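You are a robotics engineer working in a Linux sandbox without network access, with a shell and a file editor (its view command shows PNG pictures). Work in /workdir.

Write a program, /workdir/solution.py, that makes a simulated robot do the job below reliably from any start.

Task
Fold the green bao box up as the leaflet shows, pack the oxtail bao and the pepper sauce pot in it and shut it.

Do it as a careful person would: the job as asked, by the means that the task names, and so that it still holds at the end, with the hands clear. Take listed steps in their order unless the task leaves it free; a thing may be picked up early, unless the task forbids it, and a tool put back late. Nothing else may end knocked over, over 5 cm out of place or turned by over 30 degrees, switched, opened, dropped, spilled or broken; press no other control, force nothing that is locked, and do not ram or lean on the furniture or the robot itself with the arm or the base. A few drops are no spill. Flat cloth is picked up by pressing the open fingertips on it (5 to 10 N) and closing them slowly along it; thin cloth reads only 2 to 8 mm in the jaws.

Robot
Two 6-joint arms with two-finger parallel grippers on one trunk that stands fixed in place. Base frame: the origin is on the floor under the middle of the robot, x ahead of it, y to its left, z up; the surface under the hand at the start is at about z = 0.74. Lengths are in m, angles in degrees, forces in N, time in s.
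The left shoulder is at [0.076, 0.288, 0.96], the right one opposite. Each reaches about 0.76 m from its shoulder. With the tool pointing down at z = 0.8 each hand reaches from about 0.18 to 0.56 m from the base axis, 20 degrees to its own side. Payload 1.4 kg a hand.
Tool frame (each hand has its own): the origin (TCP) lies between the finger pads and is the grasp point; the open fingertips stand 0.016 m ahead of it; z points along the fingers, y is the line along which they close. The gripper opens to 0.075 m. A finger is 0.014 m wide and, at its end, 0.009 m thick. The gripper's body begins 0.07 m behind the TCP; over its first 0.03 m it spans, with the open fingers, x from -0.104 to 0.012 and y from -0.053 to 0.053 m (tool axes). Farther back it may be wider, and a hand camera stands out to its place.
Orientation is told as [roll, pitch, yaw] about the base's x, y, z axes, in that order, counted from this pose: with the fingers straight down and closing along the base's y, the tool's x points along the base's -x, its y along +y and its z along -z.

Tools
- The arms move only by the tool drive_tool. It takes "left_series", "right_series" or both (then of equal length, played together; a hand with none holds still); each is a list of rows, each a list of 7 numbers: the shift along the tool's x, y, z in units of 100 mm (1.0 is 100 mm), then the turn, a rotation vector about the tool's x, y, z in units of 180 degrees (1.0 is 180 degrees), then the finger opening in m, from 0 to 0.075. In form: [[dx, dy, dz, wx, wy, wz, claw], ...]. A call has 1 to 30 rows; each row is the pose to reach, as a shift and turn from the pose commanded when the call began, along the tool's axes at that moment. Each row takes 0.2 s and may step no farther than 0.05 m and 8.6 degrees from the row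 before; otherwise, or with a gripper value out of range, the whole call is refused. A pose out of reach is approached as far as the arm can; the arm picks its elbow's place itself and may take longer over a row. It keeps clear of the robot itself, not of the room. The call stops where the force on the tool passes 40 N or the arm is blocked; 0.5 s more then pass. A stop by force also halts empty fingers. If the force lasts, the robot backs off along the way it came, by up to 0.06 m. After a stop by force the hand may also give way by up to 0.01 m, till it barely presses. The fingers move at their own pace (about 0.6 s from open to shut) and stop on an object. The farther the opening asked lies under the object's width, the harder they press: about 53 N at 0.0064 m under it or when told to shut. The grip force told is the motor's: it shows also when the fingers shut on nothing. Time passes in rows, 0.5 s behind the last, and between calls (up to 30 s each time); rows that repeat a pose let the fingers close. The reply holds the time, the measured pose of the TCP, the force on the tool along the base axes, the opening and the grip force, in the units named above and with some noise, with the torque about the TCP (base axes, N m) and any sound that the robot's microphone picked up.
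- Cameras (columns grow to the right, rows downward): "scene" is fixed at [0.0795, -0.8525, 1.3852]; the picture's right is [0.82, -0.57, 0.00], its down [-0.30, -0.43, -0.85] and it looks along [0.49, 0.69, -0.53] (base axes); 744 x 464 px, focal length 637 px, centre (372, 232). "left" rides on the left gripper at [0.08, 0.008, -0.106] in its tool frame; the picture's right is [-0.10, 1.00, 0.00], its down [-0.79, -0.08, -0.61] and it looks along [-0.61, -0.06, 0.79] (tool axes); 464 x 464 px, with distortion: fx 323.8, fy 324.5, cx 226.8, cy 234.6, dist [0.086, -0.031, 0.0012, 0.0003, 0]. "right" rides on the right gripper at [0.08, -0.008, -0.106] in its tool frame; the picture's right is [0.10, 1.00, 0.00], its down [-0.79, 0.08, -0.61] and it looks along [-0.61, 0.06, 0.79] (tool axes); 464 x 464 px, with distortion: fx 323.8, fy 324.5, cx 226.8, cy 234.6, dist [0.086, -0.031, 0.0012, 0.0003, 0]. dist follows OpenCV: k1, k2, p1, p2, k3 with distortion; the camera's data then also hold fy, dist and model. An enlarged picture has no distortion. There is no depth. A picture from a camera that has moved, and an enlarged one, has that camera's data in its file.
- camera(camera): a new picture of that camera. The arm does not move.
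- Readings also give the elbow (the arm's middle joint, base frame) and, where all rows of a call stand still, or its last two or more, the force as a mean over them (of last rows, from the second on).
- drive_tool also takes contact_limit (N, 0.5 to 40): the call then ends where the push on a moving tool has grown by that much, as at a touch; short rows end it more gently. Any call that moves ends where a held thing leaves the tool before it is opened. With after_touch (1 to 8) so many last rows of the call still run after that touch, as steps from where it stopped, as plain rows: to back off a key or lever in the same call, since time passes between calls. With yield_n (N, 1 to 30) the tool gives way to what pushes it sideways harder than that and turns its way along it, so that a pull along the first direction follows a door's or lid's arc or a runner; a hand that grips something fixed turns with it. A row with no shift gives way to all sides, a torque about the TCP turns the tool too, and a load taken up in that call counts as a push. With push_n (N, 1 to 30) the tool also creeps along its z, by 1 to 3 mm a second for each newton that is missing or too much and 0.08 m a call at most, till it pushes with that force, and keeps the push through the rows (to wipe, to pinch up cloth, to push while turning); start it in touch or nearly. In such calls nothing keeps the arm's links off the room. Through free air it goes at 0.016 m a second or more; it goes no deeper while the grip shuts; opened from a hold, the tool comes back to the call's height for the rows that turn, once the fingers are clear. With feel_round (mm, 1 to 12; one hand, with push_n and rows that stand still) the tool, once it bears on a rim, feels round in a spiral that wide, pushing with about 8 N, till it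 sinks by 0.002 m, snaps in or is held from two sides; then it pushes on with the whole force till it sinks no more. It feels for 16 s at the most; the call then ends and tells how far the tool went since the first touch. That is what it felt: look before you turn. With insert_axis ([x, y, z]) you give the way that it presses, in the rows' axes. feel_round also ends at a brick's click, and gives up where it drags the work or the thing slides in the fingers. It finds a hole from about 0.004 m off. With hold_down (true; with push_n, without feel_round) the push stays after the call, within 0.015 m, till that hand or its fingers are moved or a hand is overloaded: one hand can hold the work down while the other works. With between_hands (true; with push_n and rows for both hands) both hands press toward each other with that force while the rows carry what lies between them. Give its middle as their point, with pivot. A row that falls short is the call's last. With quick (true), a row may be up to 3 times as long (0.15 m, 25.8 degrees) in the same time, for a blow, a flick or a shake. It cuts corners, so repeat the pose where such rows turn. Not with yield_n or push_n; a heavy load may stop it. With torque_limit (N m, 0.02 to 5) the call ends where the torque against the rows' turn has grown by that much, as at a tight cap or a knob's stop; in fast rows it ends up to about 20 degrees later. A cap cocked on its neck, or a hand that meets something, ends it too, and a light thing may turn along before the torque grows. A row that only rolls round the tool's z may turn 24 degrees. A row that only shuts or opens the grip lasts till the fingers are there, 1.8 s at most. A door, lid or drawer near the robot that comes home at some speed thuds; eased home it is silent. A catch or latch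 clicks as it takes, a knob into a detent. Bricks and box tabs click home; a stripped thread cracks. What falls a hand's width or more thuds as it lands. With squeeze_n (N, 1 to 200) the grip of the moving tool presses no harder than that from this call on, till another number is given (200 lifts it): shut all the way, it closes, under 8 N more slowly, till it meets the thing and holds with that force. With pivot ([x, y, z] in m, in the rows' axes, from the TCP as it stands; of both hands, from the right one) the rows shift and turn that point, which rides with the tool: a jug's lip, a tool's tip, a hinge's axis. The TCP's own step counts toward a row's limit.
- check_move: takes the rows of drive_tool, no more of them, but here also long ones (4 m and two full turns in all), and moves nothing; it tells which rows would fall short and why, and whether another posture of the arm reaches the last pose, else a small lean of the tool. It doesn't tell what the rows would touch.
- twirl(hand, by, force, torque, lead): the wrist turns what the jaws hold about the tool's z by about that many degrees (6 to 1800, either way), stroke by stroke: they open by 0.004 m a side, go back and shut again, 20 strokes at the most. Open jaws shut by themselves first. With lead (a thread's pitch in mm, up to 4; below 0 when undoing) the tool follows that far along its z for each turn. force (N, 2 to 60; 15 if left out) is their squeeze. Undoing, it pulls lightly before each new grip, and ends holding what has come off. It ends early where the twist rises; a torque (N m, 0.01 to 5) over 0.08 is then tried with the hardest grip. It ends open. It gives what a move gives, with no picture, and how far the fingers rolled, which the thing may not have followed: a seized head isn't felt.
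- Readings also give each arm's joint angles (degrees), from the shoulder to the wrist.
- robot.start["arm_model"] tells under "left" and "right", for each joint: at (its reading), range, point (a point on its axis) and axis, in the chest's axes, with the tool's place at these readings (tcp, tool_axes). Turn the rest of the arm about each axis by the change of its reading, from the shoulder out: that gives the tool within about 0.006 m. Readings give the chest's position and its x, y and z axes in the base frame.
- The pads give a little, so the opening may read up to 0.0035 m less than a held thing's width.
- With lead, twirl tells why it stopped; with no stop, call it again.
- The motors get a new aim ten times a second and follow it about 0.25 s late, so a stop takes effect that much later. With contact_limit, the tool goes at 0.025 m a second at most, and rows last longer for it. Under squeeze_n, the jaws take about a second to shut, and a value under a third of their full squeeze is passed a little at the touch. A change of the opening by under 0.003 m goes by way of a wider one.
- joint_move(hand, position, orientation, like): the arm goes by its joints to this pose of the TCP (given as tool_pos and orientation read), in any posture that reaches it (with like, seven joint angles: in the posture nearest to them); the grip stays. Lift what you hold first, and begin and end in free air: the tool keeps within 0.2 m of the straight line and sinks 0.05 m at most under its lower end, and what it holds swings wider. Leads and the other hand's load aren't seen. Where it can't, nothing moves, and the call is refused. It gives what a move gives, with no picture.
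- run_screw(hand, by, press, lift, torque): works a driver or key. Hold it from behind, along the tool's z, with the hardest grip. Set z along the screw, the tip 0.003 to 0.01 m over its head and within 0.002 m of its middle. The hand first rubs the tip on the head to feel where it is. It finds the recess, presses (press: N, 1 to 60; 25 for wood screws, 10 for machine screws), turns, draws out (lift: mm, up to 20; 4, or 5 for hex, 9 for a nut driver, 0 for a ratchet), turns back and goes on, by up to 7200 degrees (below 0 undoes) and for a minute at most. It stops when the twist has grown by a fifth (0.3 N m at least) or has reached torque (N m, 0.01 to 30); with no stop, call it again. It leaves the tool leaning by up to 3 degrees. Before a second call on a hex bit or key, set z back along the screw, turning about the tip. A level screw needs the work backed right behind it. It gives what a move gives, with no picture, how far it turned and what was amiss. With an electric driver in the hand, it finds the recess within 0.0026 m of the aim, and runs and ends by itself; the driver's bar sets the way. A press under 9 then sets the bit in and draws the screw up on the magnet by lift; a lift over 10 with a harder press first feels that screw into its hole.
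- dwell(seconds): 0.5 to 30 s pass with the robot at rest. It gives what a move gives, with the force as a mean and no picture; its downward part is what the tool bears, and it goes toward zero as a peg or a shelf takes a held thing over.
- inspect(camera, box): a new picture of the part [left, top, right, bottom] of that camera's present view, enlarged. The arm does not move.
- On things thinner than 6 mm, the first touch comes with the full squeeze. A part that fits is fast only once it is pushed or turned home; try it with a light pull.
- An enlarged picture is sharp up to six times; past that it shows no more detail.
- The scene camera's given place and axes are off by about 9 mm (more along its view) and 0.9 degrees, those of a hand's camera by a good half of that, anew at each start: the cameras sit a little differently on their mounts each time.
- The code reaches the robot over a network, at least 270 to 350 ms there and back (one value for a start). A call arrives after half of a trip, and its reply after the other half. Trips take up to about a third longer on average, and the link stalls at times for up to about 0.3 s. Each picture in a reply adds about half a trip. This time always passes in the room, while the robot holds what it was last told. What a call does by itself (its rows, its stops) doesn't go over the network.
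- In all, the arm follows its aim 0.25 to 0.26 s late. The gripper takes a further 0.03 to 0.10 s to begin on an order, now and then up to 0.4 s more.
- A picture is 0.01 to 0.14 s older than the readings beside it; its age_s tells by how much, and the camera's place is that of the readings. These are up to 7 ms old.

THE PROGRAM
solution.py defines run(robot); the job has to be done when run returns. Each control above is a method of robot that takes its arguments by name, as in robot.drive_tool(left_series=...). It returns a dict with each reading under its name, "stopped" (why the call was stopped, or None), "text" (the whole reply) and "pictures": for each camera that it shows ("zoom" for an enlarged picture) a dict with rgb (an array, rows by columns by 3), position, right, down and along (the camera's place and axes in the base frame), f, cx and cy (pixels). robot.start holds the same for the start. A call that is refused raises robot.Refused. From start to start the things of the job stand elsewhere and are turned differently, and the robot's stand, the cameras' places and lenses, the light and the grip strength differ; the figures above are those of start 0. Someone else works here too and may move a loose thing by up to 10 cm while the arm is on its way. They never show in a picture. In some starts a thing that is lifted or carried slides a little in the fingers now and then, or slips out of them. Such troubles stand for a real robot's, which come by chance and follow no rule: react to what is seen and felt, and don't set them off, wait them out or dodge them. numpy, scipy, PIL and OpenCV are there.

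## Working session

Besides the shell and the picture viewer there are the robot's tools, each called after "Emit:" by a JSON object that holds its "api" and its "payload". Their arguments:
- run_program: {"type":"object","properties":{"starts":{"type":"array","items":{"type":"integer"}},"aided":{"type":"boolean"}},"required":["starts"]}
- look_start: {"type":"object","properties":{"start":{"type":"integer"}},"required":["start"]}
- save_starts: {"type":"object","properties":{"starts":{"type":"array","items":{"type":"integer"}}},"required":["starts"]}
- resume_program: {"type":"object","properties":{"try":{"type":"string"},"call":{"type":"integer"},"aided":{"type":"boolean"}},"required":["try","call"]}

Start 0 reads:
time: 0.0
left_tool_pos: [0.3269, 0.0715, 0.9516]
left_orientation: [0.1, -0.3, -0.2]
left_force: [-0.2, 0.4, 0.3]
left_wrist_torque: [-0.02, 0.04, 0.0]
left_grip_width: 0.0748
left_finger_force: 0.1
left_joint angles: [36.4, 25.3, 0.0, 80.0, 74.5, 90.2, 36.3]
left_elbow: [0.1639, 0.2191, 1.1985]
right_tool_pos: [0.3432, -0.2423, 0.9861]
right_orientation: [0.2, 0.2, 0.0]
right_force: [0.1, -0.3, -0.1]
right_wrist_torque: [-0.03, -0.01, -0.04]
right_grip_width: 0.075
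right_finger_force: 0.1
right_joint angles: [9.9, 13.3, 0.0, 88.4, 78.5, 89.8, 9.9]
right_elbow: [0.1383, -0.2835, 1.2172]
chest position: [0.0001, 0.0001, 0.9598]
chest axes: [[1.0, 0.0, 0.0], [0.0, 1.0, 0.0], [0.0, 0.0, 1.0]]
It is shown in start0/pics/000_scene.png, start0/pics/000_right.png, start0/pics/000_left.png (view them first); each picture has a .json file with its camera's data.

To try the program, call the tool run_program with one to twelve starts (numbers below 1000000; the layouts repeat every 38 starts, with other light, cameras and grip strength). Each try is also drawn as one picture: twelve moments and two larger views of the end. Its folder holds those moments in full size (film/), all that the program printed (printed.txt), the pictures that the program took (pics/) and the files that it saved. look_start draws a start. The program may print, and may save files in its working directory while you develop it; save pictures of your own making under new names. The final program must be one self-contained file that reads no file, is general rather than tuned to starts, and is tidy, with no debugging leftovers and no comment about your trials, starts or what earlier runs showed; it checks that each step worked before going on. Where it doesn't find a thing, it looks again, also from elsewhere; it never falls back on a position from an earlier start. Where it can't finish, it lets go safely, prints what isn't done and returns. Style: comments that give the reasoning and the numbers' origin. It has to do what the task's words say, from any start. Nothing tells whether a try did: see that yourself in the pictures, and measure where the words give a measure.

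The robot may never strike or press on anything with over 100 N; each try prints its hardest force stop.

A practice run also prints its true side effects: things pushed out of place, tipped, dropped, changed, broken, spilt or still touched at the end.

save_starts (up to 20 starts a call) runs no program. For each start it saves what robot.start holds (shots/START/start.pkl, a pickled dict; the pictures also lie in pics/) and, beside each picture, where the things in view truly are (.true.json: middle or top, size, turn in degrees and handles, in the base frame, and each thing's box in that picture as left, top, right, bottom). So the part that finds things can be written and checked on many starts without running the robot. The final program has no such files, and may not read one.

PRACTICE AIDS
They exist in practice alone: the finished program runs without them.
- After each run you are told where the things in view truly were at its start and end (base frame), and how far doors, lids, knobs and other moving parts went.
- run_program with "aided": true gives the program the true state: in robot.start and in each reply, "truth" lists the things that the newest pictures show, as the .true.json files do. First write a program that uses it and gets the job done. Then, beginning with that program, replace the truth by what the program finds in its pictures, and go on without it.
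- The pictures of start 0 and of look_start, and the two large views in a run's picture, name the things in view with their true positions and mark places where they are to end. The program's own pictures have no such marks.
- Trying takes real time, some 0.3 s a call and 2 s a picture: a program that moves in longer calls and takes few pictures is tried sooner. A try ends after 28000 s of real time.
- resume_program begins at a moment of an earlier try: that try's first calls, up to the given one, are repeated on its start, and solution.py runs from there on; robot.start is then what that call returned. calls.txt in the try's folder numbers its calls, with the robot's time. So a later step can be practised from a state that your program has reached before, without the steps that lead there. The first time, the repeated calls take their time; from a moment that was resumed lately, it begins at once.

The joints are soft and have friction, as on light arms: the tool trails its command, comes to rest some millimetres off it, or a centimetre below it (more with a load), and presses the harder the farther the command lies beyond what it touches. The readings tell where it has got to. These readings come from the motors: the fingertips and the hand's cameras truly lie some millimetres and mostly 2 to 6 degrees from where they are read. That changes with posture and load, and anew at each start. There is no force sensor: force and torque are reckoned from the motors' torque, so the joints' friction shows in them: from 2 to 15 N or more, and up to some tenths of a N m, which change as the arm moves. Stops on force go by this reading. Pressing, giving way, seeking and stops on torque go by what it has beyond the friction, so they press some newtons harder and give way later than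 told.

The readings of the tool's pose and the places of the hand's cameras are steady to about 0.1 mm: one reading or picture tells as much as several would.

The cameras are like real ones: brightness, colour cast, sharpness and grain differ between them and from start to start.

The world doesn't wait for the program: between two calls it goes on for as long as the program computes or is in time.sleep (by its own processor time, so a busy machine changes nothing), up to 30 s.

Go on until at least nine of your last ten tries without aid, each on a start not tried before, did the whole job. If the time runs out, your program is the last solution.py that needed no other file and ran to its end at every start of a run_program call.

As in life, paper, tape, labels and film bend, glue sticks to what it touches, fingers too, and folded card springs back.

```bash
cd /workdir; ls -laR . | head -50; cat start0/pics/*.json; nproc; free -g; python3 -c "import cv2, numpy, scipy; print(cv2.__version__, numpy.__version__, scipy.__version__)"
```

```text
.:
total 16
drwxr-xr-x  4 agent agent 4096 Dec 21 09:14 .
drwxr-xr-x 22 root  root  4096 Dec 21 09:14 ..
drwxr-xr-x  2 agent agent 4096 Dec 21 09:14 pics
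drwxr-xr-x  3 agent agent 4096 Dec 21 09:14 start0

./pics:
total 8
drwxr-xr-x 2 agent agent 4096 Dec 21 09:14 .
drwxr-xr-x 4 agent agent 4096 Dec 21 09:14 ..

./start0:
total 12
drwxr-xr-x 3 agent agent 4096 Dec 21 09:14 .
drwxr-xr-x 4 agent agent 4096 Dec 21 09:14 ..
drwxr-xr-x 2 agent agent 4096 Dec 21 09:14 pics

./start0/pics:
total 1008
drwxr-xr-x 2 agent agent   4096 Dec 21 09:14 .
drwxr-xr-x 3 agent agent   4096 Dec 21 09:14 ..
-rw-r--r-- 1 agent agent    273 Jan  1  1970 000_left.json
-rw-r--r-- 1 agent agent 264053 Jan  1  1970 000_left.png
-rw-r--r-- 1 agent agent    273 Jan  1  1970 000_right.json
-rw-r--r-- 1 agent agent 258200 Jan  1  1970 000_right.png
-rw-r--r-- 1 agent agent    198 Jan  1  1970 000_scene.json
-rw-r--r-- 1 agent agent 483240 Jan  1  1970 000_scene.png
{"position": [0.2473, 0.0804, 1.0571], "right": [0.1003, 0.9949, 0.0024], "down": [0.7833, -0.0804, 0.6164], "along": [0.6135, -0.06, -0.7874], "f": 323.8, "cx": 226.8, "cy": 234.6, "fy": 324.5, "dist": [0.086, -0.031, 0.0012, 0.0003, 0], "model": "radial", "age_s": 0.047}{"position": [0.2635, -0.2497, 1.0917], "right": [-0.0972, 0.9953, 0.004], "down": [0.7885, 0.0745, 0.6106], "along": [0.6073, 0.0625, -0.792], "f": 323.8, "cx": 226.8, "cy": 234.6, "fy": 324.5, "dist": [0.086, -0.031, 0.0012, 0.0003, 0], "model": "radial", "age_s": 0.045}{"position": [0.0795, -0.8525, 1.3852], "right": [0.8187, -0.5742, 0.0], "down": [-0.305, -0.4348, -0.8473], "along": [0.4865, 0.6937, -0.5311], "f": 637.4, "cx": 372.0, "cy": 232.0, "age_s": 0.022}2
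               total        used        free      shared  buff/cache   available
Mem:               3           0           3           0           0           3
Swap:              0           0           0
4.12.0 2.3.5 1.16.1
```

View /workdir/start0/pics/000_scene.png

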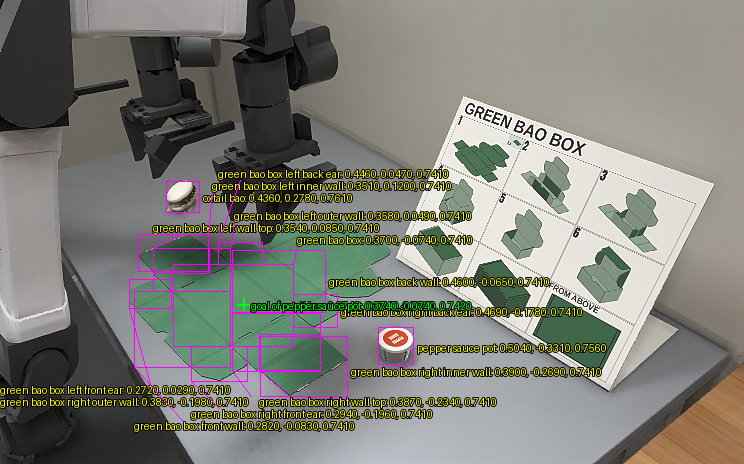

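View /workdir/start0/pics/000_right.png

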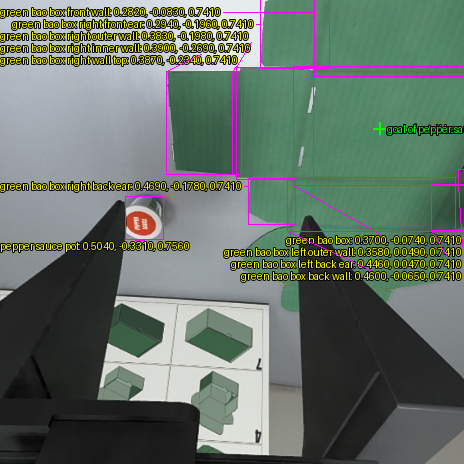

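View /workdir/start0/pics/000_left.png

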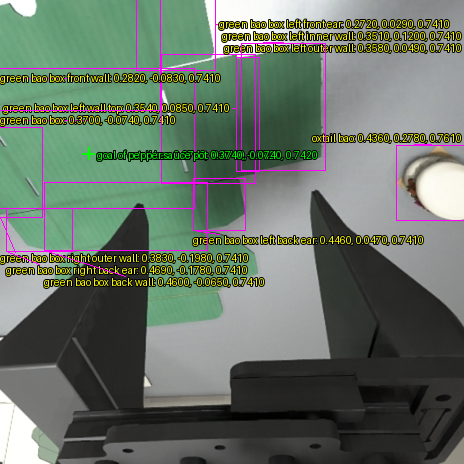

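Emit:
{"api": "save_starts", "payload": {"starts": [0,1,2,3,4,5,6,7,8,9,10,11,12,13,14,15,16,17,18,19]}}

```text
shots/0: start.pkl, pics/000_scene.true.json, pics/000_right.true.json, pics/000_left.true.json
shots/1: start.pkl, pics/000_scene.true.json, pics/000_right.true.json, pics/000_left.true.json
shots/2: start.pkl, pics/000_scene.true.json, pics/000_right.true.json, pics/000_left.true.json
shots/3: start.pkl, pics/000_scene.true.json, pics/000_right.true.json, pics/000_left.true.json
shots/4: start.pkl, pics/000_scene.true.json, pics/000_right.true.json, pics/000_left.true.json
shots/5: start.pkl, pics/000_scene.true.json, pics/000_right.true.json, pics/000_left.true.json
shots/6: start.pkl, pics/000_scene.true.json, pics/000_right.true.json, pics/000_left.true.json
shots/7: start.pkl, pics/000_scene.true.json, pics/000_right.true.json, pics/000_left.true.json
shots/8: start.pkl, pics/000_scene.true.json, pics/000_right.true.json, pics/000_left.true.json
shots/9: start.pkl, pics/000_scene.true.json, pics/000_right.true.json, pics/000_left.true.json
shots/10: start.pkl, pics/000_scene.true.json, pics/000_right.true.json, pics/000_left.true.json
shots/11: start.pkl, pics/000_scene.true.json, pics/000_right.true.json, pics/000_left.true.json
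shots/12: start.pkl, pics/000_scene.true.json, pics/000_right.true.json, pics/000_left.true.json
shots/13: start.pkl, pics/000_scene.true.json, pics/000_right.true.json, pics/000_left.true.json
shots/14: start.pkl, pics/000_scene.true.json, pics/000_right.true.json, pics/000_left.true.json
shots/15: start.pkl, pics/000_scene.true.json, pics/000_right.true.json, pics/000_left.true.json
shots/16: start.pkl, pics/000_scene.true.json, pics/000_right.true.json, pics/000_left.true.json
shots/17: start.pkl, pics/000_scene.true.json, pics/000_right.true.json, pics/000_left.true.json
shots/18: start.pkl, pics/000_scene.true.json, pics/000_right.true.json, pics/000_left.true.json
shots/19: start.pkl, pics/000_scene.true.json, pics/000_right.true.json, pics/000_left.true.json
```

```bash
cd /workdir; cat > solution.py <<'EOF'
import numpy as np, cv2
def run(robot):
    print({k:(v if k not in('pictures',) else list(v)) for k,v in robot.start.items()})
    for b in ([390,90,720,400],[440,100,560,200],[500,120,620,240],[570,140,700,260],[410,160,530,260],[470,180,590,280],[540,210,670,320],[390,200,510,300],[450,230,570,330],[510,270,650,390],[110,200,400,420],[360,310,430,380],[150,160,220,230]):
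        r=robot.inspect(camera='scene',box=b)
        print(r['text'])
EOF
```

```text
(no output)
```

Emit:
{"api": "run_program", "payload": {"starts": [0], "aided": true}}

```text
start 0: the program ran to its end; ended at 7 s after 13 calls; force stops 0; side effects: none; picture: runs/002_start0/film.png
truly, at the start (base frame, m): green bao box middle [0.37, -0.074, 0.741], turned -84.0 degrees; oxtail bao middle [0.436, 0.278, 0.761], turned 51.0 degrees; green bao box inside top [0.374, -0.074, 0.742], turned -84.0 degrees; pepper sauce pot middle [0.504, -0.331, 0.756], turned -177.0 degrees; green bao box left wall top middle [0.354, 0.085, 0.741], turned to 0.0 degrees (shut 90.0, open 0.0); green bao box left outer wall middle [0.358, 0.049, 0.741], turned to -0.0 degrees (shut 90.0, open 0.0); green bao box left inner wall middle [0.351, 0.12, 0.741], turned to 0.0 degrees (shut 90.0, open 0.0); green bao box left front ear middle [0.272, 0.029, 0.741], turned to -0.0 degrees (shut 90.0, open 0.0); green bao box left back ear middle [0.446, 0.047, 0.741], turned to 0.0 degrees (shut 90.0, open 0.0); green bao box right wall top middle [0.387, -0.234, 0.741], turned to 0.0 degrees (shut 90.0, open 0.0); green bao box right inner wall middle [0.39, -0.269, 0.741], turned to 0.0 degrees (shut 90.0, open 0.0); green bao box right outer wall middle [0.383, -0.198, 0.741], turned to -0.0 degrees (shut 90.0, open 0.0); green bao box right front ear middle [0.294, -0.196, 0.741], turned to -0.0 degrees (shut 90.0, open 0.0); green bao box front wall middle [0.282, -0.083, 0.741], turned to 0.0 degrees (shut 90.0, open 0.0); green bao box right back ear middle [0.469, -0.178, 0.741], turned to 0.0 degrees (shut 90.0, open 0.0); green bao box back wall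 middle [0.46, -0.065, 0.741], turned to -0.0 degrees (shut 90.0, open 0.0)
truly, at the end (base frame, m): green bao box middle [0.37, -0.074, 0.741], turned -84.0 degrees; oxtail bao middle [0.436, 0.278, 0.761], turned 51.0 degrees; green bao box inside top [0.374, -0.074, 0.742], turned -84.0 degrees; pepper sauce pot middle [0.504, -0.331, 0.756], turned -177.0 degrees; green bao box left wall top middle [0.354, 0.085, 0.741], turned to 0.0 degrees (shut 90.0, open 0.0); green bao box left outer wall middle [0.358, 0.049, 0.741], turned to -0.0 degrees (shut 90.0, open 0.0); green bao box left inner wall middle [0.351, 0.12, 0.741], turned to 0.0 degrees (shut 90.0, open 0.0); green bao box left front ear middle [0.272, 0.029, 0.741], turned to -0.0 degrees (shut 90.0, open 0.0); green bao box left back ear middle [0.446, 0.047, 0.741], turned to 0.0 degrees (shut 90.0, open 0.0); green bao box right wall top middle [0.387, -0.234, 0.741], turned to 0.0 degrees (shut 90.0, open 0.0); green bao box right inner wall middle [0.39, -0.269, 0.741], turned to 0.0 degrees (shut 90.0, open 0.0); green bao box right outer wall middle [0.383, -0.198, 0.741], turned to -0.0 degrees (shut 90.0, open 0.0); green bao box right front ear middle [0.294, -0.196, 0.741], turned to -0.0 degrees (shut 90.0, open 0.0); green bao box front wall middle [0.282, -0.083, 0.741], turned to 0.0 degrees (shut 90.0, open 0.0); green bao box right back ear middle [0.469, -0.178, 0.741], turned to 0.0 degrees (shut 90.0, open 0.0); green bao box back wall middle [0.46, -0.065, 0.741], turned to -0.0 degrees (shut 90.0, open 0.0)
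truly, parts that move: green bao box left wall top turns from 90 (shut) to 0 (open) degrees: 0 at the start, 0 to 0 on the way, 0 at the end; green bao box left outer wall turns from 90 (shut) to 0 (open) degrees: -0 at the start, -0 to -0 on the way, -0 at the end; green bao box left inner wall turns from 90 (shut) to 0 (open) degrees: 0 at the start, 0 to 0 on the way, 0 at the end; green bao box left front ear turns from 90 (shut) to 0 (open) degrees: -0 at the start, -0 to -0 on the way, -0 at the end; green bao box left back ear turns from 90 (shut) to 0 (open) degrees: 0 at the start, 0 to 0 on the way, 0 at the end; green bao box right wall top turns from 90 (shut) to 0 (open) degrees: 0 at the start, 0 to 0 on the way, 0 at the end; green bao box right inner wall turns from 90 (shut) to 0 (open) degrees: 0 at the start, 0 to 0 on the way, 0 at the end; green bao box right outer wall turns from 90 (shut) to 0 (open) degrees: -0 at the start, -0 to -0 on the way, -0 at the end
}, {'name': 'green bao box right back ear', 'centre': [0.469, -0.178, 0.741], 'handles': [[0.467, -0.198, 0.741]], 'moves': 'turns', 'axis': [-0.99, -0.1, 0.0], 'pivot': [0.469, -0.153, 0.741], 'now': 0.0, 'shut_open': [90.0, 0.0]}, {'name': 'green bao box back wall', 'centre': [0.46, -0.065, 0.741], 'moves': 'turns', 'axis': [0.1, -0.99, 0.0], 'pivot': [0.426, -0.069, 0.741], 'now': -0.0, 'shut_open': [90.0, 0.0]}], 'pictures': ['scene', 'right', 'left'], 'arm_model': {'left': {'at': [36.44, 25.3, 0.0, 79.99, 74.53, 90.24, 36.26], 'range': [[-148.0, 173.0], [-88.0, 118.0], [0.0, 0.0], [2.0, 175.0], [-88.0, 88.0], [2.0, 178.0], [-118.0, 118.0]], 'point': [[0.06, 0.3, -0.0409], [0.0761, 0.2881, 0.0], [0.0761, 0.2881, 0.0], [0.1668, 0.2211, 0.2387], [0.3697, 0.0713, 0.232], [0.4017, 0.0477, 0.1581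], [0.3701, 0.0713, 0.1227]], 'axis': [[0.0, 0.0, -1.0], [0.594, 0.8045, 0.0], [0.0, 0.0, 0.0], [0.594, 0.8045, 0.0], [0.594, 0.8045, 0.0], [0.8045, -0.594, 0.0032], [-0.0051, -0.0015, 1.0]], 'slides': [False, False, False, False, False, False, False], 'tcp': [0.3268, 0.0716, -0.0086], 'tool_axes': [[-1.0, 0.0032, -0.0051], [0.0032, 1.0, 0.0015], [0.0051, 0.0015, -1.0]]}, 'right': {'at': [9.87, 13.28, 0.0, 88.36, 78.49, 89.78, 9.91], 'range': [[-148.0, 173.0], [-88.0, 118.0], [0.0, 0.0], [2.0, 175.0], [-88.0, 88.0], [2.0, 178.0], [-118.0, 118.0]], 'point': [[0.06, -0.3, -0.0409], [0.0797, -0.2965, 0.0], [0.0797, -0.2965, 0.0], [0.1394, -0.2862, 0.2569], [0.3878, -0.2429, 0.2663], [0.4265, -0.2362, 0.1922], [0.3875, -0.2429, 0.157]], 'axis': [[0.0, 0.0, 1.0], [-0.1715, 0.9852, 0.0], [0.0, 0.0, 0.0], [-0.1715, 0.9852, 0.0], [-0.1715, 0.9852, 0.0], [-0.9852, -0.1715, 0.0022], [-0.0028, 0.0034, -1.0]], 'slides': [False, False, False, False, False, False, False], 'tcp': [0.3431, -0.2424, 0.0261], 'tool_axes': [[-1.0, 0.0007, 0.0028], [0.0007, 1.0, 0.0034], [-0.0028, 0.0034, -1.0]]}}}
1.50 times; it has an f, cx and cy of its own
4.64 times; it has an f, cx and cy of its own
3.87 times; it has an f, cx and cy of its own
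3.87 times; it has an f, cx and cy of its own
4.64 times; it has an f, cx and cy of its own
4.64 times; it has an f, cx and cy of its own
4.22 times; it has an f, cx and cy of its own
4.64 times; it has an f, cx and cy of its own
4.64 times; it has an f, cx and cy of its own
3.87 times; it has an f, cx and cy of its own
2.11 times; it has an f, cx and cy of its own
6.63 times; it has an f, cx and cy of its own
6.63 times; it has an f, cx and cy of its own
```

```bash
cd /workdir; ls -R runs | head -80; python3 -c "
import json
for c in ['scene']:
    d=json.load(open(f'shots/0/pics/000_{c}.true.json'))
    for t in (d if isinstance(d,list) else d.items()): print(t)
"; cat runs/002_start0/calls.txt; head -c 2500 runs/002_start0/printed.txt
```

```text
runs:
002_start0

runs/002_start0:
calls.txt
film
film.png
pics
printed.txt
solution.py

runs/002_start0/film:
00_0s.png
01_0s.png
02_0s.png
03_6s.png
04_6s.png
05_6s.png
06_6s.png
07_6s.png
08_6s.png
09_7s.png
10_7s.png
11_7s.png

runs/002_start0/pics:
000_left.json
000_left.png
000_right.json
000_right.png
000_scene.json
000_scene.png
001_zoom.json
001_zoom.png
002_zoom.json
002_zoom.png
003_zoom.json
003_zoom.png
004_zoom.json
004_zoom.png
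005_zoom.json
005_zoom.png
006_zoom.json
006_zoom.png
007_zoom.json
007_zoom.png
008_zoom.json
008_zoom.png
009_zoom.json
009_zoom.png
010_zoom.json
010_zoom.png
012_zoom.json
012_zoom.png
013_zoom.json
013_zoom.png
014_zoom.json
014_zoom.png
('time_s', 0.0)
('things', [{'name': 'green bao box', 'centre': [0.37, -0.074, 0.741], 'size': [0.181, 0.112, 0.002], 'yaw': -84.0, 'tilt': 0, 'foot_top_z': [0.74, 0.742], 'box': [173, 264, 293, 346]}, {'name': 'oxtail bao', 'centre': [0.436, 0.278, 0.761], 'size': [0.081, 0.053, 0.042], 'yaw': 51.0, 'tilt': 0, 'foot_top_z': [0.74, 0.782], 'box': [166, 181, 199, 212]}, {'name': 'green bao box inside', 'top': [0.374, -0.074, 0.742], 'size': [0.142, 0.086], 'yaw': -84.0}, {'name': 'pepper sauce pot', 'centre': [0.504, -0.331, 0.756], 'size': [0.05, 0.05, 0.033], 'yaw': -177.0, 'tilt': 0, 'foot_top_z': [0.74, 0.773], 'box': [378, 327, 413, 364]}, {'name': 'green bao box left wall top', 'centre': [0.354, 0.085, 0.741], 'moves': 'turns', 'axis': [0.99, 0.1, 0.0], 'pivot': [0.354, 0.083, 0.741], 'now': 0.0, 'shut_open': [90.0, 0.0], 'box': [153, 248, 209, 273]}, {'name': 'green bao box left outer wall', 'centre': [0.358, 0.049, 0.741], 'moves': 'turns', 'axis': [0.99, 0.1, 0.0], 'pivot': [0.361, 0.016, 0.741], 'now': -0.0, 'shut_open': [90.0, 0.0], 'box': [153, 248, 230, 291]}, {'name': 'green bao box left inner wall', 'centre': [0.351, 0.12, 0.741], 'handles': [[0.348, 0.145, 0.741]], 'moves': 'turns', 'axis': [0.99, 0.1, 0.0], 'pivot': [0.354, 0.087, 0.741], 'now': 0.0, 'shut_open': [90.0, 0.0], 'box': [138, 234, 208, 271]}, {'name': 'green bao box left front ear', 'centre': [0.272, 0.029, 0.741], 'handles': [[0.273, 0.049, 0.741]], 'moves': 'turns', 'axis': [0.99, 0.1, 0.0], 'pivot': [0.272, 0.004, 0.741], 'now': -0.0, 'shut_open': [90.0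, 0.0], 'box': [129, 279, 171, 308]}, {'name': 'green bao box left back ear', 'centre': [0.446, 0.047, 0.741], 'handles': [[0.441, 0.066, 0.741]], 'moves': 'turns', 'axis': [0.99, 0.1, 0.0], 'pivot': [0.451, 0.023, 0.741], 'now': 0.0, 'shut_open': [90.0, 0.0], 'box': [218, 242, 262, 264]}, {'name': 'green bao box right wall top', 'centre': [0.387, -0.234, 0.741], 'moves': 'turns', 'axis': [-0.99, -0.1, 0.0], 'pivot': [0.386, -0.231, 0.741], 'now': 0.0, 'shut_open': [90.0, 0.0], 'box': [259, 334, 320, 370]}, {'name': 'green bao box right inner wall', 'centre': [0.39, -0.269, 0.741], 'handles': [[0.393, -0.294, 0.741]], 'moves': 'turns', 'axis': [-0.99, -0.1, 0.0], 'pivot': [0.387, -0.236, 0.741], 'now': 0.0, 'shut_open': [90.0, 0.0], 'box': [260, 336, 347, 396]}, {'name': 'green bao box right outer wall', 'centre': [0.383, -0.198, 0.741], 'moves': 'turns', 'axis': [-0.99, -0.1, 0.0], 'pivot': [0.38, -0.165, 0.741], 'now': -0.0, 'shut_open': [90.0, 0.0], 'box': [232, 313, 320, 371]}, {'name': 'green bao box right front ear', 'centre': [0.294, -0.196, 0.741], 'handles': [[0.3, -0.215, 0.741]], 'moves': 'turns', 'axis': [-0.99, -0.1, 0.0], 'pivot': [0.29, -0.171, 0.741], 'now': -0.0, 'shut_open': [90.0, 0.0], 'box': [191, 346, 247, 381]}, {'name': 'green bao box front wall', 'centre': [0.282, -0.083, 0.741], 'moves': 'turns', 'axis': [-0.1, 0.99, 0.0], 'pivot': [0.315, -0.08, 0.741], 'now': 0.0, 'shut_open': [90.0, 0.0], 'box': [134, 291, 230, 367]}, {'name': 'green bao box right back ear', 'centre': [0.469, -0.178, 0.741], 'handles': [[0.467, -0.198, 0.741]], 'moves': 'turns', 'axis': [-0.99, -0.1, 0.0], 'pivot': [0.469, -0.153, 0.741], 'now': 0.0, 'shut_open': [90.0, 0.0], 'box': [293, 294, 337, 327]}, {'name': 'green bao box back wall', 'centre': [0.46, -0.065, 0.741], 'moves':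 'turns', 'axis': [0.1, -0.99, 0.0], 'pivot': [0.426, -0.069, 0.741], 'now': -0.0, 'shut_open': [90.0, 0.0], 'box': [232, 250, 325, 312]}])
1 0.4 s inspect
2 0.9 s inspect
3 1.5 s inspect
4 2.0 s inspect
5 2.7 s inspect
6 3.2 s inspect
7 3.8 s inspect
8 4.2 s inspect
9 4.8 s inspect
10 5.3 s inspect
11 5.8 s inspect
12 6.3 s inspect
13 6.8 s inspect
{'stopped': None, 'text': 'time: 0.0\nleft_tool_pos: [0.3269, 0.0715, 0.9516]\nleft_orientation: [0.1, -0.3, -0.2]\nleft_force: [-0.2, 0.4, 0.3]\nleft_wrist_torque: [-0.02, 0.04, 0.0]\nleft_grip_width: 0.0748\nleft_finger_force: 0.1\nleft_joint angles: [36.4, 25.3, 0.0, 80.0, 74.5, 90.2, 36.3]\nleft_elbow: [0.1639, 0.2191, 1.1985]\nright_tool_pos: [0.3432, -0.2423, 0.9861]\nright_orientation: [0.2, 0.2, 0.0]\nright_force: [0.1, -0.3, -0.1]\nright_wrist_torque: [-0.03, -0.01, -0.04]\nright_grip_width: 0.075\nright_finger_force: 0.1\nright_joint angles: [9.9, 13.3, 0.0, 88.4, 78.5, 89.8, 9.9]\nright_elbow: [0.1383, -0.2835, 1.2172]\nchest position: [0.0001, 0.0001, 0.9598]\nchest axes: [[1.0, 0.0, 0.0], [0.0, 1.0, 0.0], [0.0, 0.0, 1.0]]', 'time': 0.0, 'left_tool_pos': [0.3269, 0.0715, 0.9516], 'left_orientation': [0.1, -0.3, -0.2], 'left_force': [-0.2, 0.4, 0.3], 'left_wrist_torque': [-0.02, 0.04, 0.0], 'left_grip_width': 0.0748, 'left_finger_force': 0.1, 'left_joint angles': [36.4, 25.3, 0.0, 80.0, 74.5, 90.2, 36.3], 'left_elbow': [0.1639, 0.2191, 1.1985], 'right_tool_pos': [0.3432, -0.2423, 0.9861], 'right_orientation': [0.2, 0.2, 0.0], 'right_force': [0.1, -0.3, -0.1], 'right_wrist_torque': [-0.03, -0.01, -0.04], 'right_grip_width': 0.075, 'right_finger_force': 0.1, 'right_joint angles': [9.9, 13.3, 0.0, 88.4, 78.5, 89.8, 9.9], 'right_elbow': [0.1383, -0.2835, 1.2172], 'chest position': [0.0001, 0.0001, 0.9598], 'chest axes':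 [[1.0, 0.0, 0.0], [0.0, 1.0, 0.0], [0.0, 0.0, 1.0]], 'truth': [{'name': 'green bao box', 'centre': [0.37, -0.074, 0.741], 'size': [0.181, 0.112, 0.002], 'yaw': -84.0, 'tilt': 0, 'foot_top_z': [0.74, 0.742]}, {'name': 'oxtail bao', 'centre': [0.436, 0.278, 0.761], 'size': [0.081, 0.053, 0.042], 'yaw': 51.0, 'tilt': 0, 'foot_top_z': [0.74, 0.782]}, {'name': 'green bao box inside', 'top': [0.374, -0.074, 0.742], 'size': [0.142, 0.086], 'yaw': -84.0}, {'name': 'pepper sauce pot', 'centre': [0.504, -0.331, 0.756], 'size': [0.05, 0.05, 0.033], 'yaw': -177.0, 'tilt': 0, 'foot_top_z': [0.74, 0.773]}, {'name': 'green bao box left wall top', 'centre': [0.354, 0.085, 0.741], 'moves': 'turns', 'axis': [0.99, 0.1, 0.0], 'pivot': [0.354, 0.083, 0.741], 'now': 0.0, 'shut_open': [90.0, 0.0]}, {'name': 'green bao box left outer wall', 'centre': [0.358, 0.049, 0.741], 'moves': 'turns', 'axis': [0.99, 0.1, 0.0], 'pivot': [0.361, 0.016, 0.741], 'now': -0.0, 'shut_open': [90.0, 0.0]}, {'name': 'green bao box left inner wall', 'centre': [0.351, 0.12, 0.74
```

View /workdir/runs/002_start0/pics/001_zoom.png

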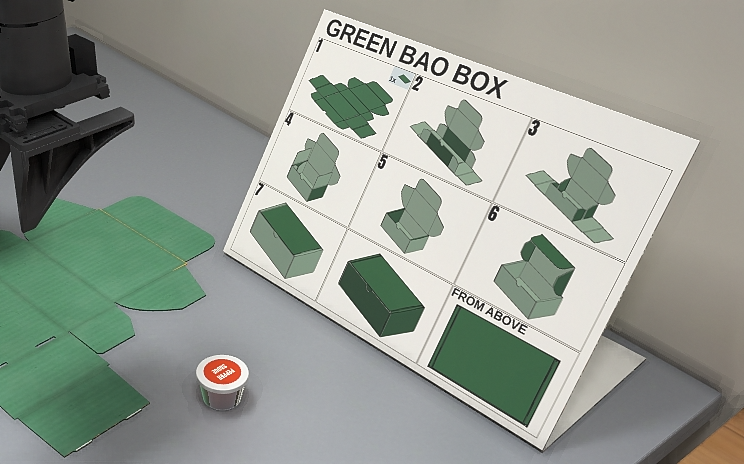

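```bash
cd /workdir; mkdir -p v; python3 -c "
from PIL import Image
ims=[Image.open(f'runs/002_start0/pics/{i:03d}_zoom.png') for i in (2,3,4,5,6,7,8,9,10)]
print([i.size for i in ims])
W=Image.new('RGB',(560*3,470*3))
for k,i in enumerate(ims): W.paste(i,(560*(k%3),470*(k//3)))
W.save('v/leaf.png')
"
```

```text
[(744, 464), (744, 464), (744, 464), (744, 464), (744, 464), (744, 464), (744, 464), (744, 464), (744, 464)]
```

View /workdir/v/leaf.png

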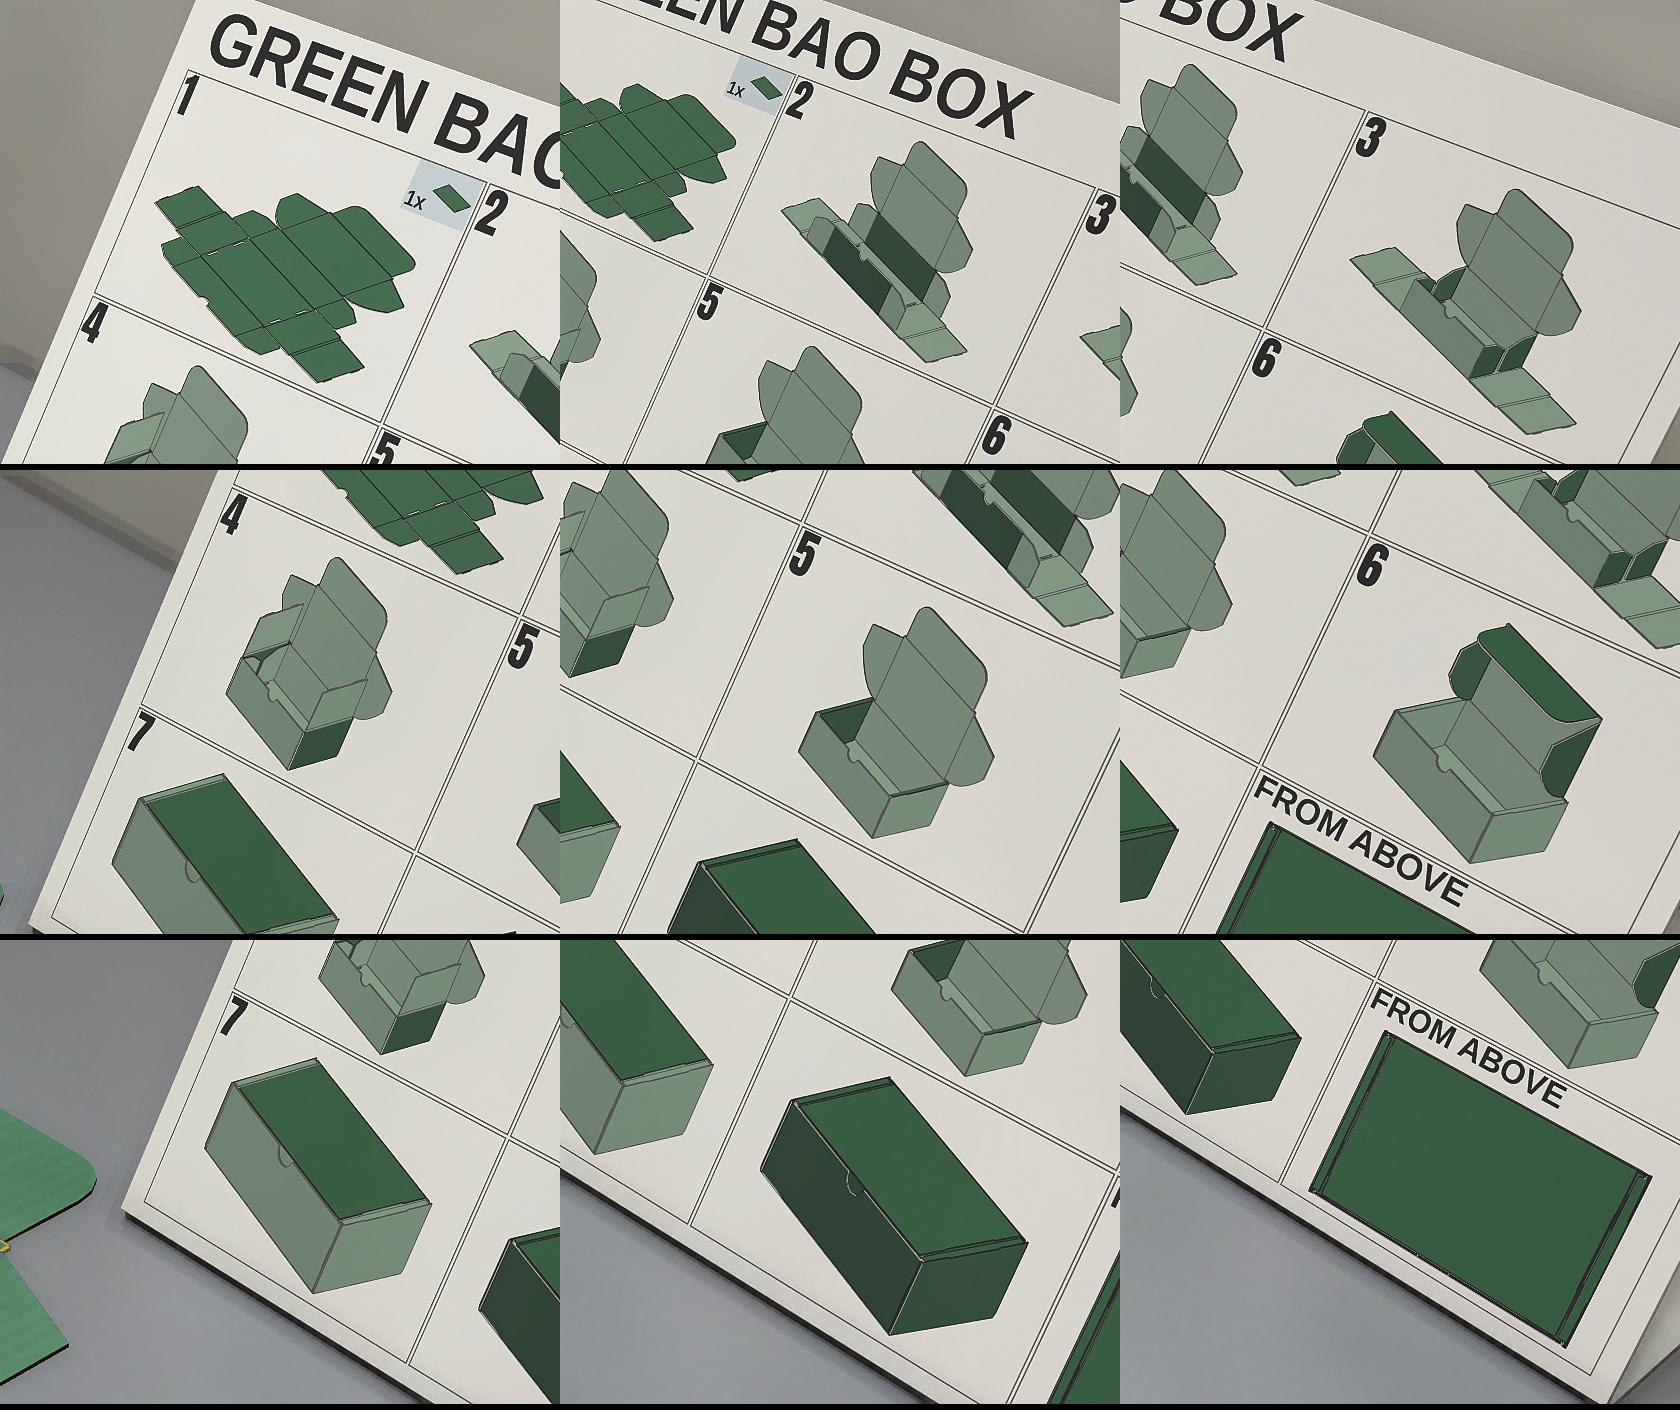

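View /workdir/runs/002_start0/pics/012_zoom.png

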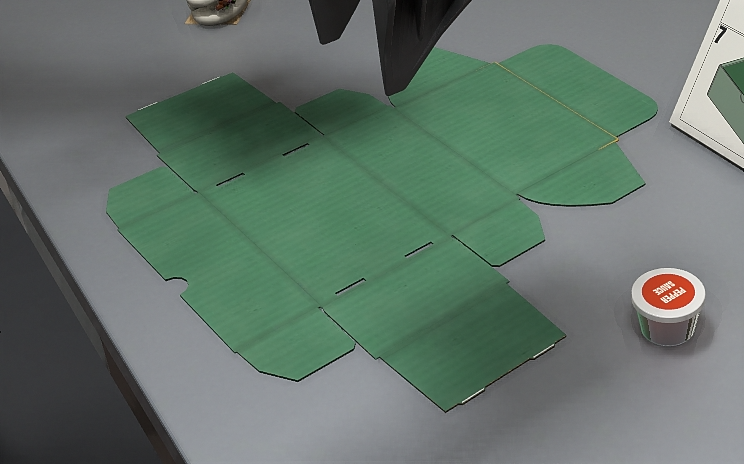

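Emit:
{"api": "save_starts", "payload": {"starts": [38,39,40,41]}}

```text
shots/38: start.pkl, pics/000_scene.true.json, pics/000_right.true.json, pics/000_left.true.json
shots/39: start.pkl, pics/000_scene.true.json, pics/000_right.true.json, pics/000_left.true.json
shots/40: start.pkl, pics/000_scene.true.json, pics/000_right.true.json, pics/000_left.true.json
shots/41: start.pkl, pics/000_scene.true.json, pics/000_right.true.json, pics/000_left.true.json
```

```bash
cd /workdir; python3 -c "
from PIL import Image
import pickle, json
W=Image.new('RGB',(496*4,309*5))
for k in range(20):
    s=pickle.load(open(f'shots/{k}/start.pkl','rb'))
    W.paste(Image.fromarray(s['pictures']['scene']['rgb']).resize((496,309),Image.LANCZOS),(496*(k%4),309*(k//4)))
    d=json.load(open(f'shots/{k}/pics/000_scene.true.json'))
    print(k, s['left_tool_pos'], s['right_tool_pos'], s['chest position'], s['pictures']['scene']['position'])
    for t in d['things']:
        if 'size' in t: print('    ',t['name'],t.get('centre',t.get('top')),t['size'],t['yaw'])
W.save('v/all.png')
"
```

```text
0 [0.3269, 0.0715, 0.9516] [0.3432, -0.2423, 0.9861] [0.0001, 0.0001, 0.9598] [ 0.0795 -0.8525  1.3852]
     green bao box [0.37, -0.074, 0.741] [0.181, 0.112, 0.002] -84.0
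     oxtail bao [0.436, 0.278, 0.761] [0.081, 0.053, 0.042] 51.0
     green bao box inside [0.374, -0.074, 0.742] [0.142, 0.086] -84.0
     pepper sauce pot [0.504, -0.331, 0.756] [0.05, 0.05, 0.033] -177.0
1 [0.233, 0.4979, 0.9781] [0.2704, -0.0395, 0.9498] [0.0001, 0.0001, 0.9601] [0.0515 0.3915 2.1405]
     green bao box [0.349, 0.079, 0.741] [0.181, 0.112, 0.002] -90.0
     oxtail bao [0.521, 0.306, 0.761] [0.081, 0.053, 0.042] -117.0
     green bao box inside [0.353, 0.079, 0.742] [0.142, 0.086] -90.0
     pepper sauce pot [0.292, -0.232, 0.756] [0.05, 0.05, 0.033] 165.0
2 [0.2756, 0.3604, 0.9516] [0.2706, 0.0317, 0.9502] [-0.0001, -0.0002, 0.9602] [0.0273 0.0104 1.8203]
     green bao box [0.45, 0.201, 0.741] [0.181, 0.112, 0.002] -93.0
     oxtail bao [0.306, 0.426, 0.761] [0.081, 0.053, 0.042] -159.0
     green bao box inside [0.454, 0.2, 0.742] [0.142, 0.086] -93.0
     pepper sauce pot [0.203, -0.131, 0.756] [0.05, 0.05, 0.033] -67.0
3 [0.3508, 0.1772, 0.9515] [0.3573, -0.4877, 0.9497] [-0.0001, -0.0, 0.9602] [ 0.2507 -0.2732  1.8242]
     green bao box [0.442, 0.118, 0.741] [0.181, 0.112, 0.002] -141.0
     oxtail bao [0.327, 0.333, 0.761] [0.081, 0.053, 0.042] 0.0
     green bao box inside [0.445, 0.115, 0.742] [0.142, 0.086] -141.0
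     pepper sauce pot [0.503, -0.383, 0.756] [0.05, 0.05, 0.033] -145.0
     square curry jar [0.505, -0.72, 0.79] [0.046, 0.046, 0.101] -98.0
4 [0.3399, 0.5099, 0.9501] [0.3159, -0.5428, 0.951] [0.0, -0.0001, 0.9599] [ 0.0967 -0.0749  1.826 ]
     green bao box [0.426, -0.018, 0.741] [0.181, 0.112, 0.002] -96.0
     oxtail bao [0.406, 0.343, 0.761] [0.081, 0.053, 0.042] -74.0
     green bao box inside [0.43, -0.019, 0.742] [0.142, 0.086] -96.0
     pepper sauce pot [0.55, -0.415, 0.756] [0.05, 0.05, 0.033] -19.0
     square allspice jar [0.595, -0.77, 0.79] [0.046, 0.046, 0.101] -82.0
5 [0.2099, 0.5164, 1.0159] [0.2716, -0.013, 0.9502] [0.0, 0.0, 0.9601] [ 0.2131 -0.0185  1.8723]
     green bao box [0.39, 0.144, 0.741] [0.181, 0.112, 0.002] -82.0
     oxtail bao [0.566, 0.375, 0.761] [0.081, 0.053, 0.042] -70.0
     green bao box inside [0.394, 0.144, 0.742] [0.142, 0.086] -82.0
     pepper sauce pot [0.378, -0.193, 0.756] [0.05, 0.05, 0.033] -102.0
6 [0.36, 0.2991, 0.9492] [0.3058, -0.3878, 0.9882] [-0.0, 0.0001, 0.9599] [ 0.1    -0.1933  1.8428]
     green bao box [0.362, 0.111, 0.741] [0.181, 0.112, 0.002] -110.0
     oxtail bao [0.299, 0.465, 0.761] [0.081, 0.053, 0.042] 6.0
     green bao box inside [0.366, 0.11, 0.742] [0.142, 0.086] -110.0
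     pepper sauce pot [0.505, -0.122, 0.756] [0.05, 0.05, 0.033] 105.0
7 [0.346, 0.1897, 0.9515] [0.3458, -0.5018, 0.952] [-0.0, -0.0, 0.9599] [ 0.2015 -0.3225  1.8183]
     green bao box [0.461, 0.032, 0.741] [0.181, 0.112, 0.002] -50.0
     oxtail bao [0.371, 0.298, 0.761] [0.081, 0.053, 0.042] -170.0
     green bao box inside [0.464, 0.034, 0.742] [0.142, 0.086] -50.0
     pepper sauce pot [0.402, -0.215, 0.756] [0.05, 0.05, 0.033] -87.0
     square allspice jar [0.545, -0.72, 0.79] [0.046, 0.046, 0.101] -82.0
8 [0.3133, 0.1125, 0.9518] [0.3074, -0.1318, 0.9518] [-0.0, -0.0001, 0.9599] [ 0.2515 -0.183   1.8583]
     green bao box [0.428, -0.002, 0.741] [0.181, 0.112, 0.002] -148.0
     oxtail bao [0.485, 0.289, 0.761] [0.081, 0.053, 0.042] -54.0
     green bao box inside [0.431, -0.006, 0.742] [0.142, 0.086] -148.0
     pepper sauce pot [0.416, -0.32, 0.756] [0.05, 0.05, 0.033] -165.0
9 [0.2822, 0.5696, 0.9518] [0.3201, -0.0915, 0.9499] [0.0002, -0.0001, 0.9599] [ 0.0928 -0.0233  1.8518]
     green bao box [0.392, 0.109, 0.741] [0.181, 0.112, 0.002] -101.0
     oxtail bao [0.52, 0.366, 0.761] [0.081, 0.053, 0.042] -9.0
     green bao box inside [0.396, 0.109, 0.742] [0.142, 0.086] -101.0
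     pepper sauce pot [0.51, -0.288, 0.756] [0.05, 0.05, 0.033] -129.0
10 [0.2602, 0.4629, 1.0139] [0.2641, -0.4609, 0.9711] [-0.0001, 0.0001, 0.96] [ 0.1626 -0.3332  1.84  ]
     green bao box [0.436, -0.034, 0.741] [0.181, 0.112, 0.002] -78.0
     oxtail bao [0.483, 0.356, 0.761] [0.081, 0.053, 0.042] -5.0
     green bao box inside [0.44, -0.033, 0.742] [0.142, 0.086] -78.0
     pepper sauce pot [0.341, -0.236, 0.756] [0.05, 0.05, 0.033] -117.0
11 [0.278, 0.4462, 0.9503] [0.307, -0.5533, 0.9527] [-0.0001, -0.0, 0.9601] [ 0.241 -0.65   1.657]
     green bao box [0.453, -0.028, 0.741] [0.181, 0.112, 0.002] -79.0
     oxtail bao [0.588, 0.203, 0.761] [0.081, 0.053, 0.042] 63.0
     green bao box inside [0.456, -0.027, 0.742] [0.142, 0.086] -79.0
     pepper sauce pot [0.563, -0.352, 0.756] [0.05, 0.05, 0.033] 124.0
     square allspice jar [0.595, -0.82, 0.79] [0.046, 0.046, 0.101] -82.0
12 [0.2487, 0.1087, 1.0212] [0.3049, -0.1383, 0.9864] [-0.0, 0.0001, 0.9601] [ 0.0747 -1.1029  1.5935]
     green bao box [0.316, 0.012, 0.741] [0.181, 0.112, 0.002] -78.0
     oxtail bao [0.438, 0.339, 0.761] [0.081, 0.053, 0.042] -153.0
     green bao box inside [0.32, 0.013, 0.742] [0.142, 0.086] -78.0
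     pepper sauce pot [0.258, -0.293, 0.756] [0.05, 0.05, 0.033] -5.0
13 [0.3354, 0.5203, 0.9507] [0.2586, -0.4725, 0.9757] [-0.0001, 0.0001, 0.9601] [ 0.2598 -0.004   1.8713]
     green bao box [0.428, -0.012, 0.741] [0.181, 0.112, 0.002] -121.0
     oxtail bao [0.597, 0.315, 0.761] [0.081, 0.053, 0.042] 38.0
     green bao box inside [0.431, -0.014, 0.742] [0.142, 0.086] -121.0
     pepper sauce pot [0.429, -0.342, 0.756] [0.05, 0.05, 0.033] -51.0
14 [0.3122, 0.1146, 0.9518] [0.2674, -0.4569, 0.9818] [0.0001, 0.0001, 0.96] [ 0.2127 -0.0409  1.8482]
     green bao box [0.396, 0.047, 0.741] [0.181, 0.112, 0.002] -66.0
     oxtail bao [0.46, 0.339, 0.761] [0.081, 0.053, 0.042] 97.0
     green bao box inside [0.399, 0.049, 0.742] [0.142, 0.086] -66.0
     pepper sauce pot [0.551, -0.406, 0.756] [0.05, 0.05, 0.033] 119.0
15 [0.291, 0.1648, 1.0196] [0.2887, -0.4232, 0.974] [-0.0001, 0.0002, 0.9599] [ 0.0272 -0.1362  1.8099]
     green bao box [0.378, 0.09, 0.741] [0.181, 0.112, 0.002] -94.0
     oxtail bao [0.308, 0.349, 0.761] [0.081, 0.053, 0.042] 149.0
     green bao box inside [0.382, 0.09, 0.742] [0.142, 0.086] -94.0
     pepper sauce pot [0.505, -0.253, 0.756] [0.05, 0.05, 0.033] -60.0
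     square curry jar [0.455, -0.72, 0.79] [0.046, 0.046, 0.101] -98.0
16 [0.2954, 0.1572, 0.9894] [0.2702, -0.0423, 0.977] [0.0001, -0.0001, 0.9602] [ 0.231  -0.7564  1.4993]
     green bao box [0.45, 0.075, 0.741] [0.181, 0.112, 0.002] -58.0
     oxtail bao [0.39, 0.332, 0.761] [0.081, 0.053, 0.042] 7.0
     green bao box inside [0.454, 0.077, 0.742] [0.142, 0.086] -58.0
     pepper sauce pot [0.415, -0.225, 0.756] [0.05, 0.05, 0.033] -126.0
17 [0.3517, 0.494, 0.9513] [0.3038, -0.1367, 1.0136] [0.0001, -0.0, 0.9599] [0.1505 0.2631 1.8528]
     green bao box [0.394, -0.063, 0.741] [0.181, 0.112, 0.002] -122.0
     oxtail bao [0.534, 0.359, 0.761] [0.081, 0.053, 0.042] 162.0
     green bao box inside [0.398, -0.065, 0.742] [0.142, 0.086] -122.0
     pepper sauce pot [0.417, -0.415, 0.756] [0.05, 0.05, 0.033] 165.0
18 [0.3326, 0.2122, 0.9509] [0.2904, -0.4157, 0.99] [-0.0, 0.0, 0.9599] [ 0.226  -0.0034  1.833 ]
     green bao box [0.389, 0.067, 0.741] [0.181, 0.112, 0.002] -50.0
     oxtail bao [0.488, 0.475, 0.761] [0.081, 0.053, 0.042] -33.0
     green bao box inside [0.392, 0.069, 0.742] [0.142, 0.086] -50.0
     pepper sauce pot [0.501, -0.204, 0.756] [0.05, 0.05, 0.033] 36.0
19 [0.3181, 0.233, 1.0223] [0.3588, -0.4776, 0.9482] [-0.0, 0.0, 0.96] [ 0.1922 -0.1001  1.8431]
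     green bao box [0.42, 0.044, 0.741] [0.181, 0.112, 0.002] -92.0
     oxtail bao [0.358, 0.377, 0.761] [0.081, 0.053, 0.042] -159.0
     green bao box inside [0.424, 0.044, 0.742] [0.142, 0.086] -92.0
     pepper sauce pot [0.558, -0.153, 0.756] [0.05, 0.05, 0.033] 156.0
     square curry jar [0.505, -0.72, 0.79] [0.046, 0.046, 0.101] -98.0
     square allspice jar [0.595, -0.67, 0.79] [0.046, 0.046, 0.101] -82.0
```

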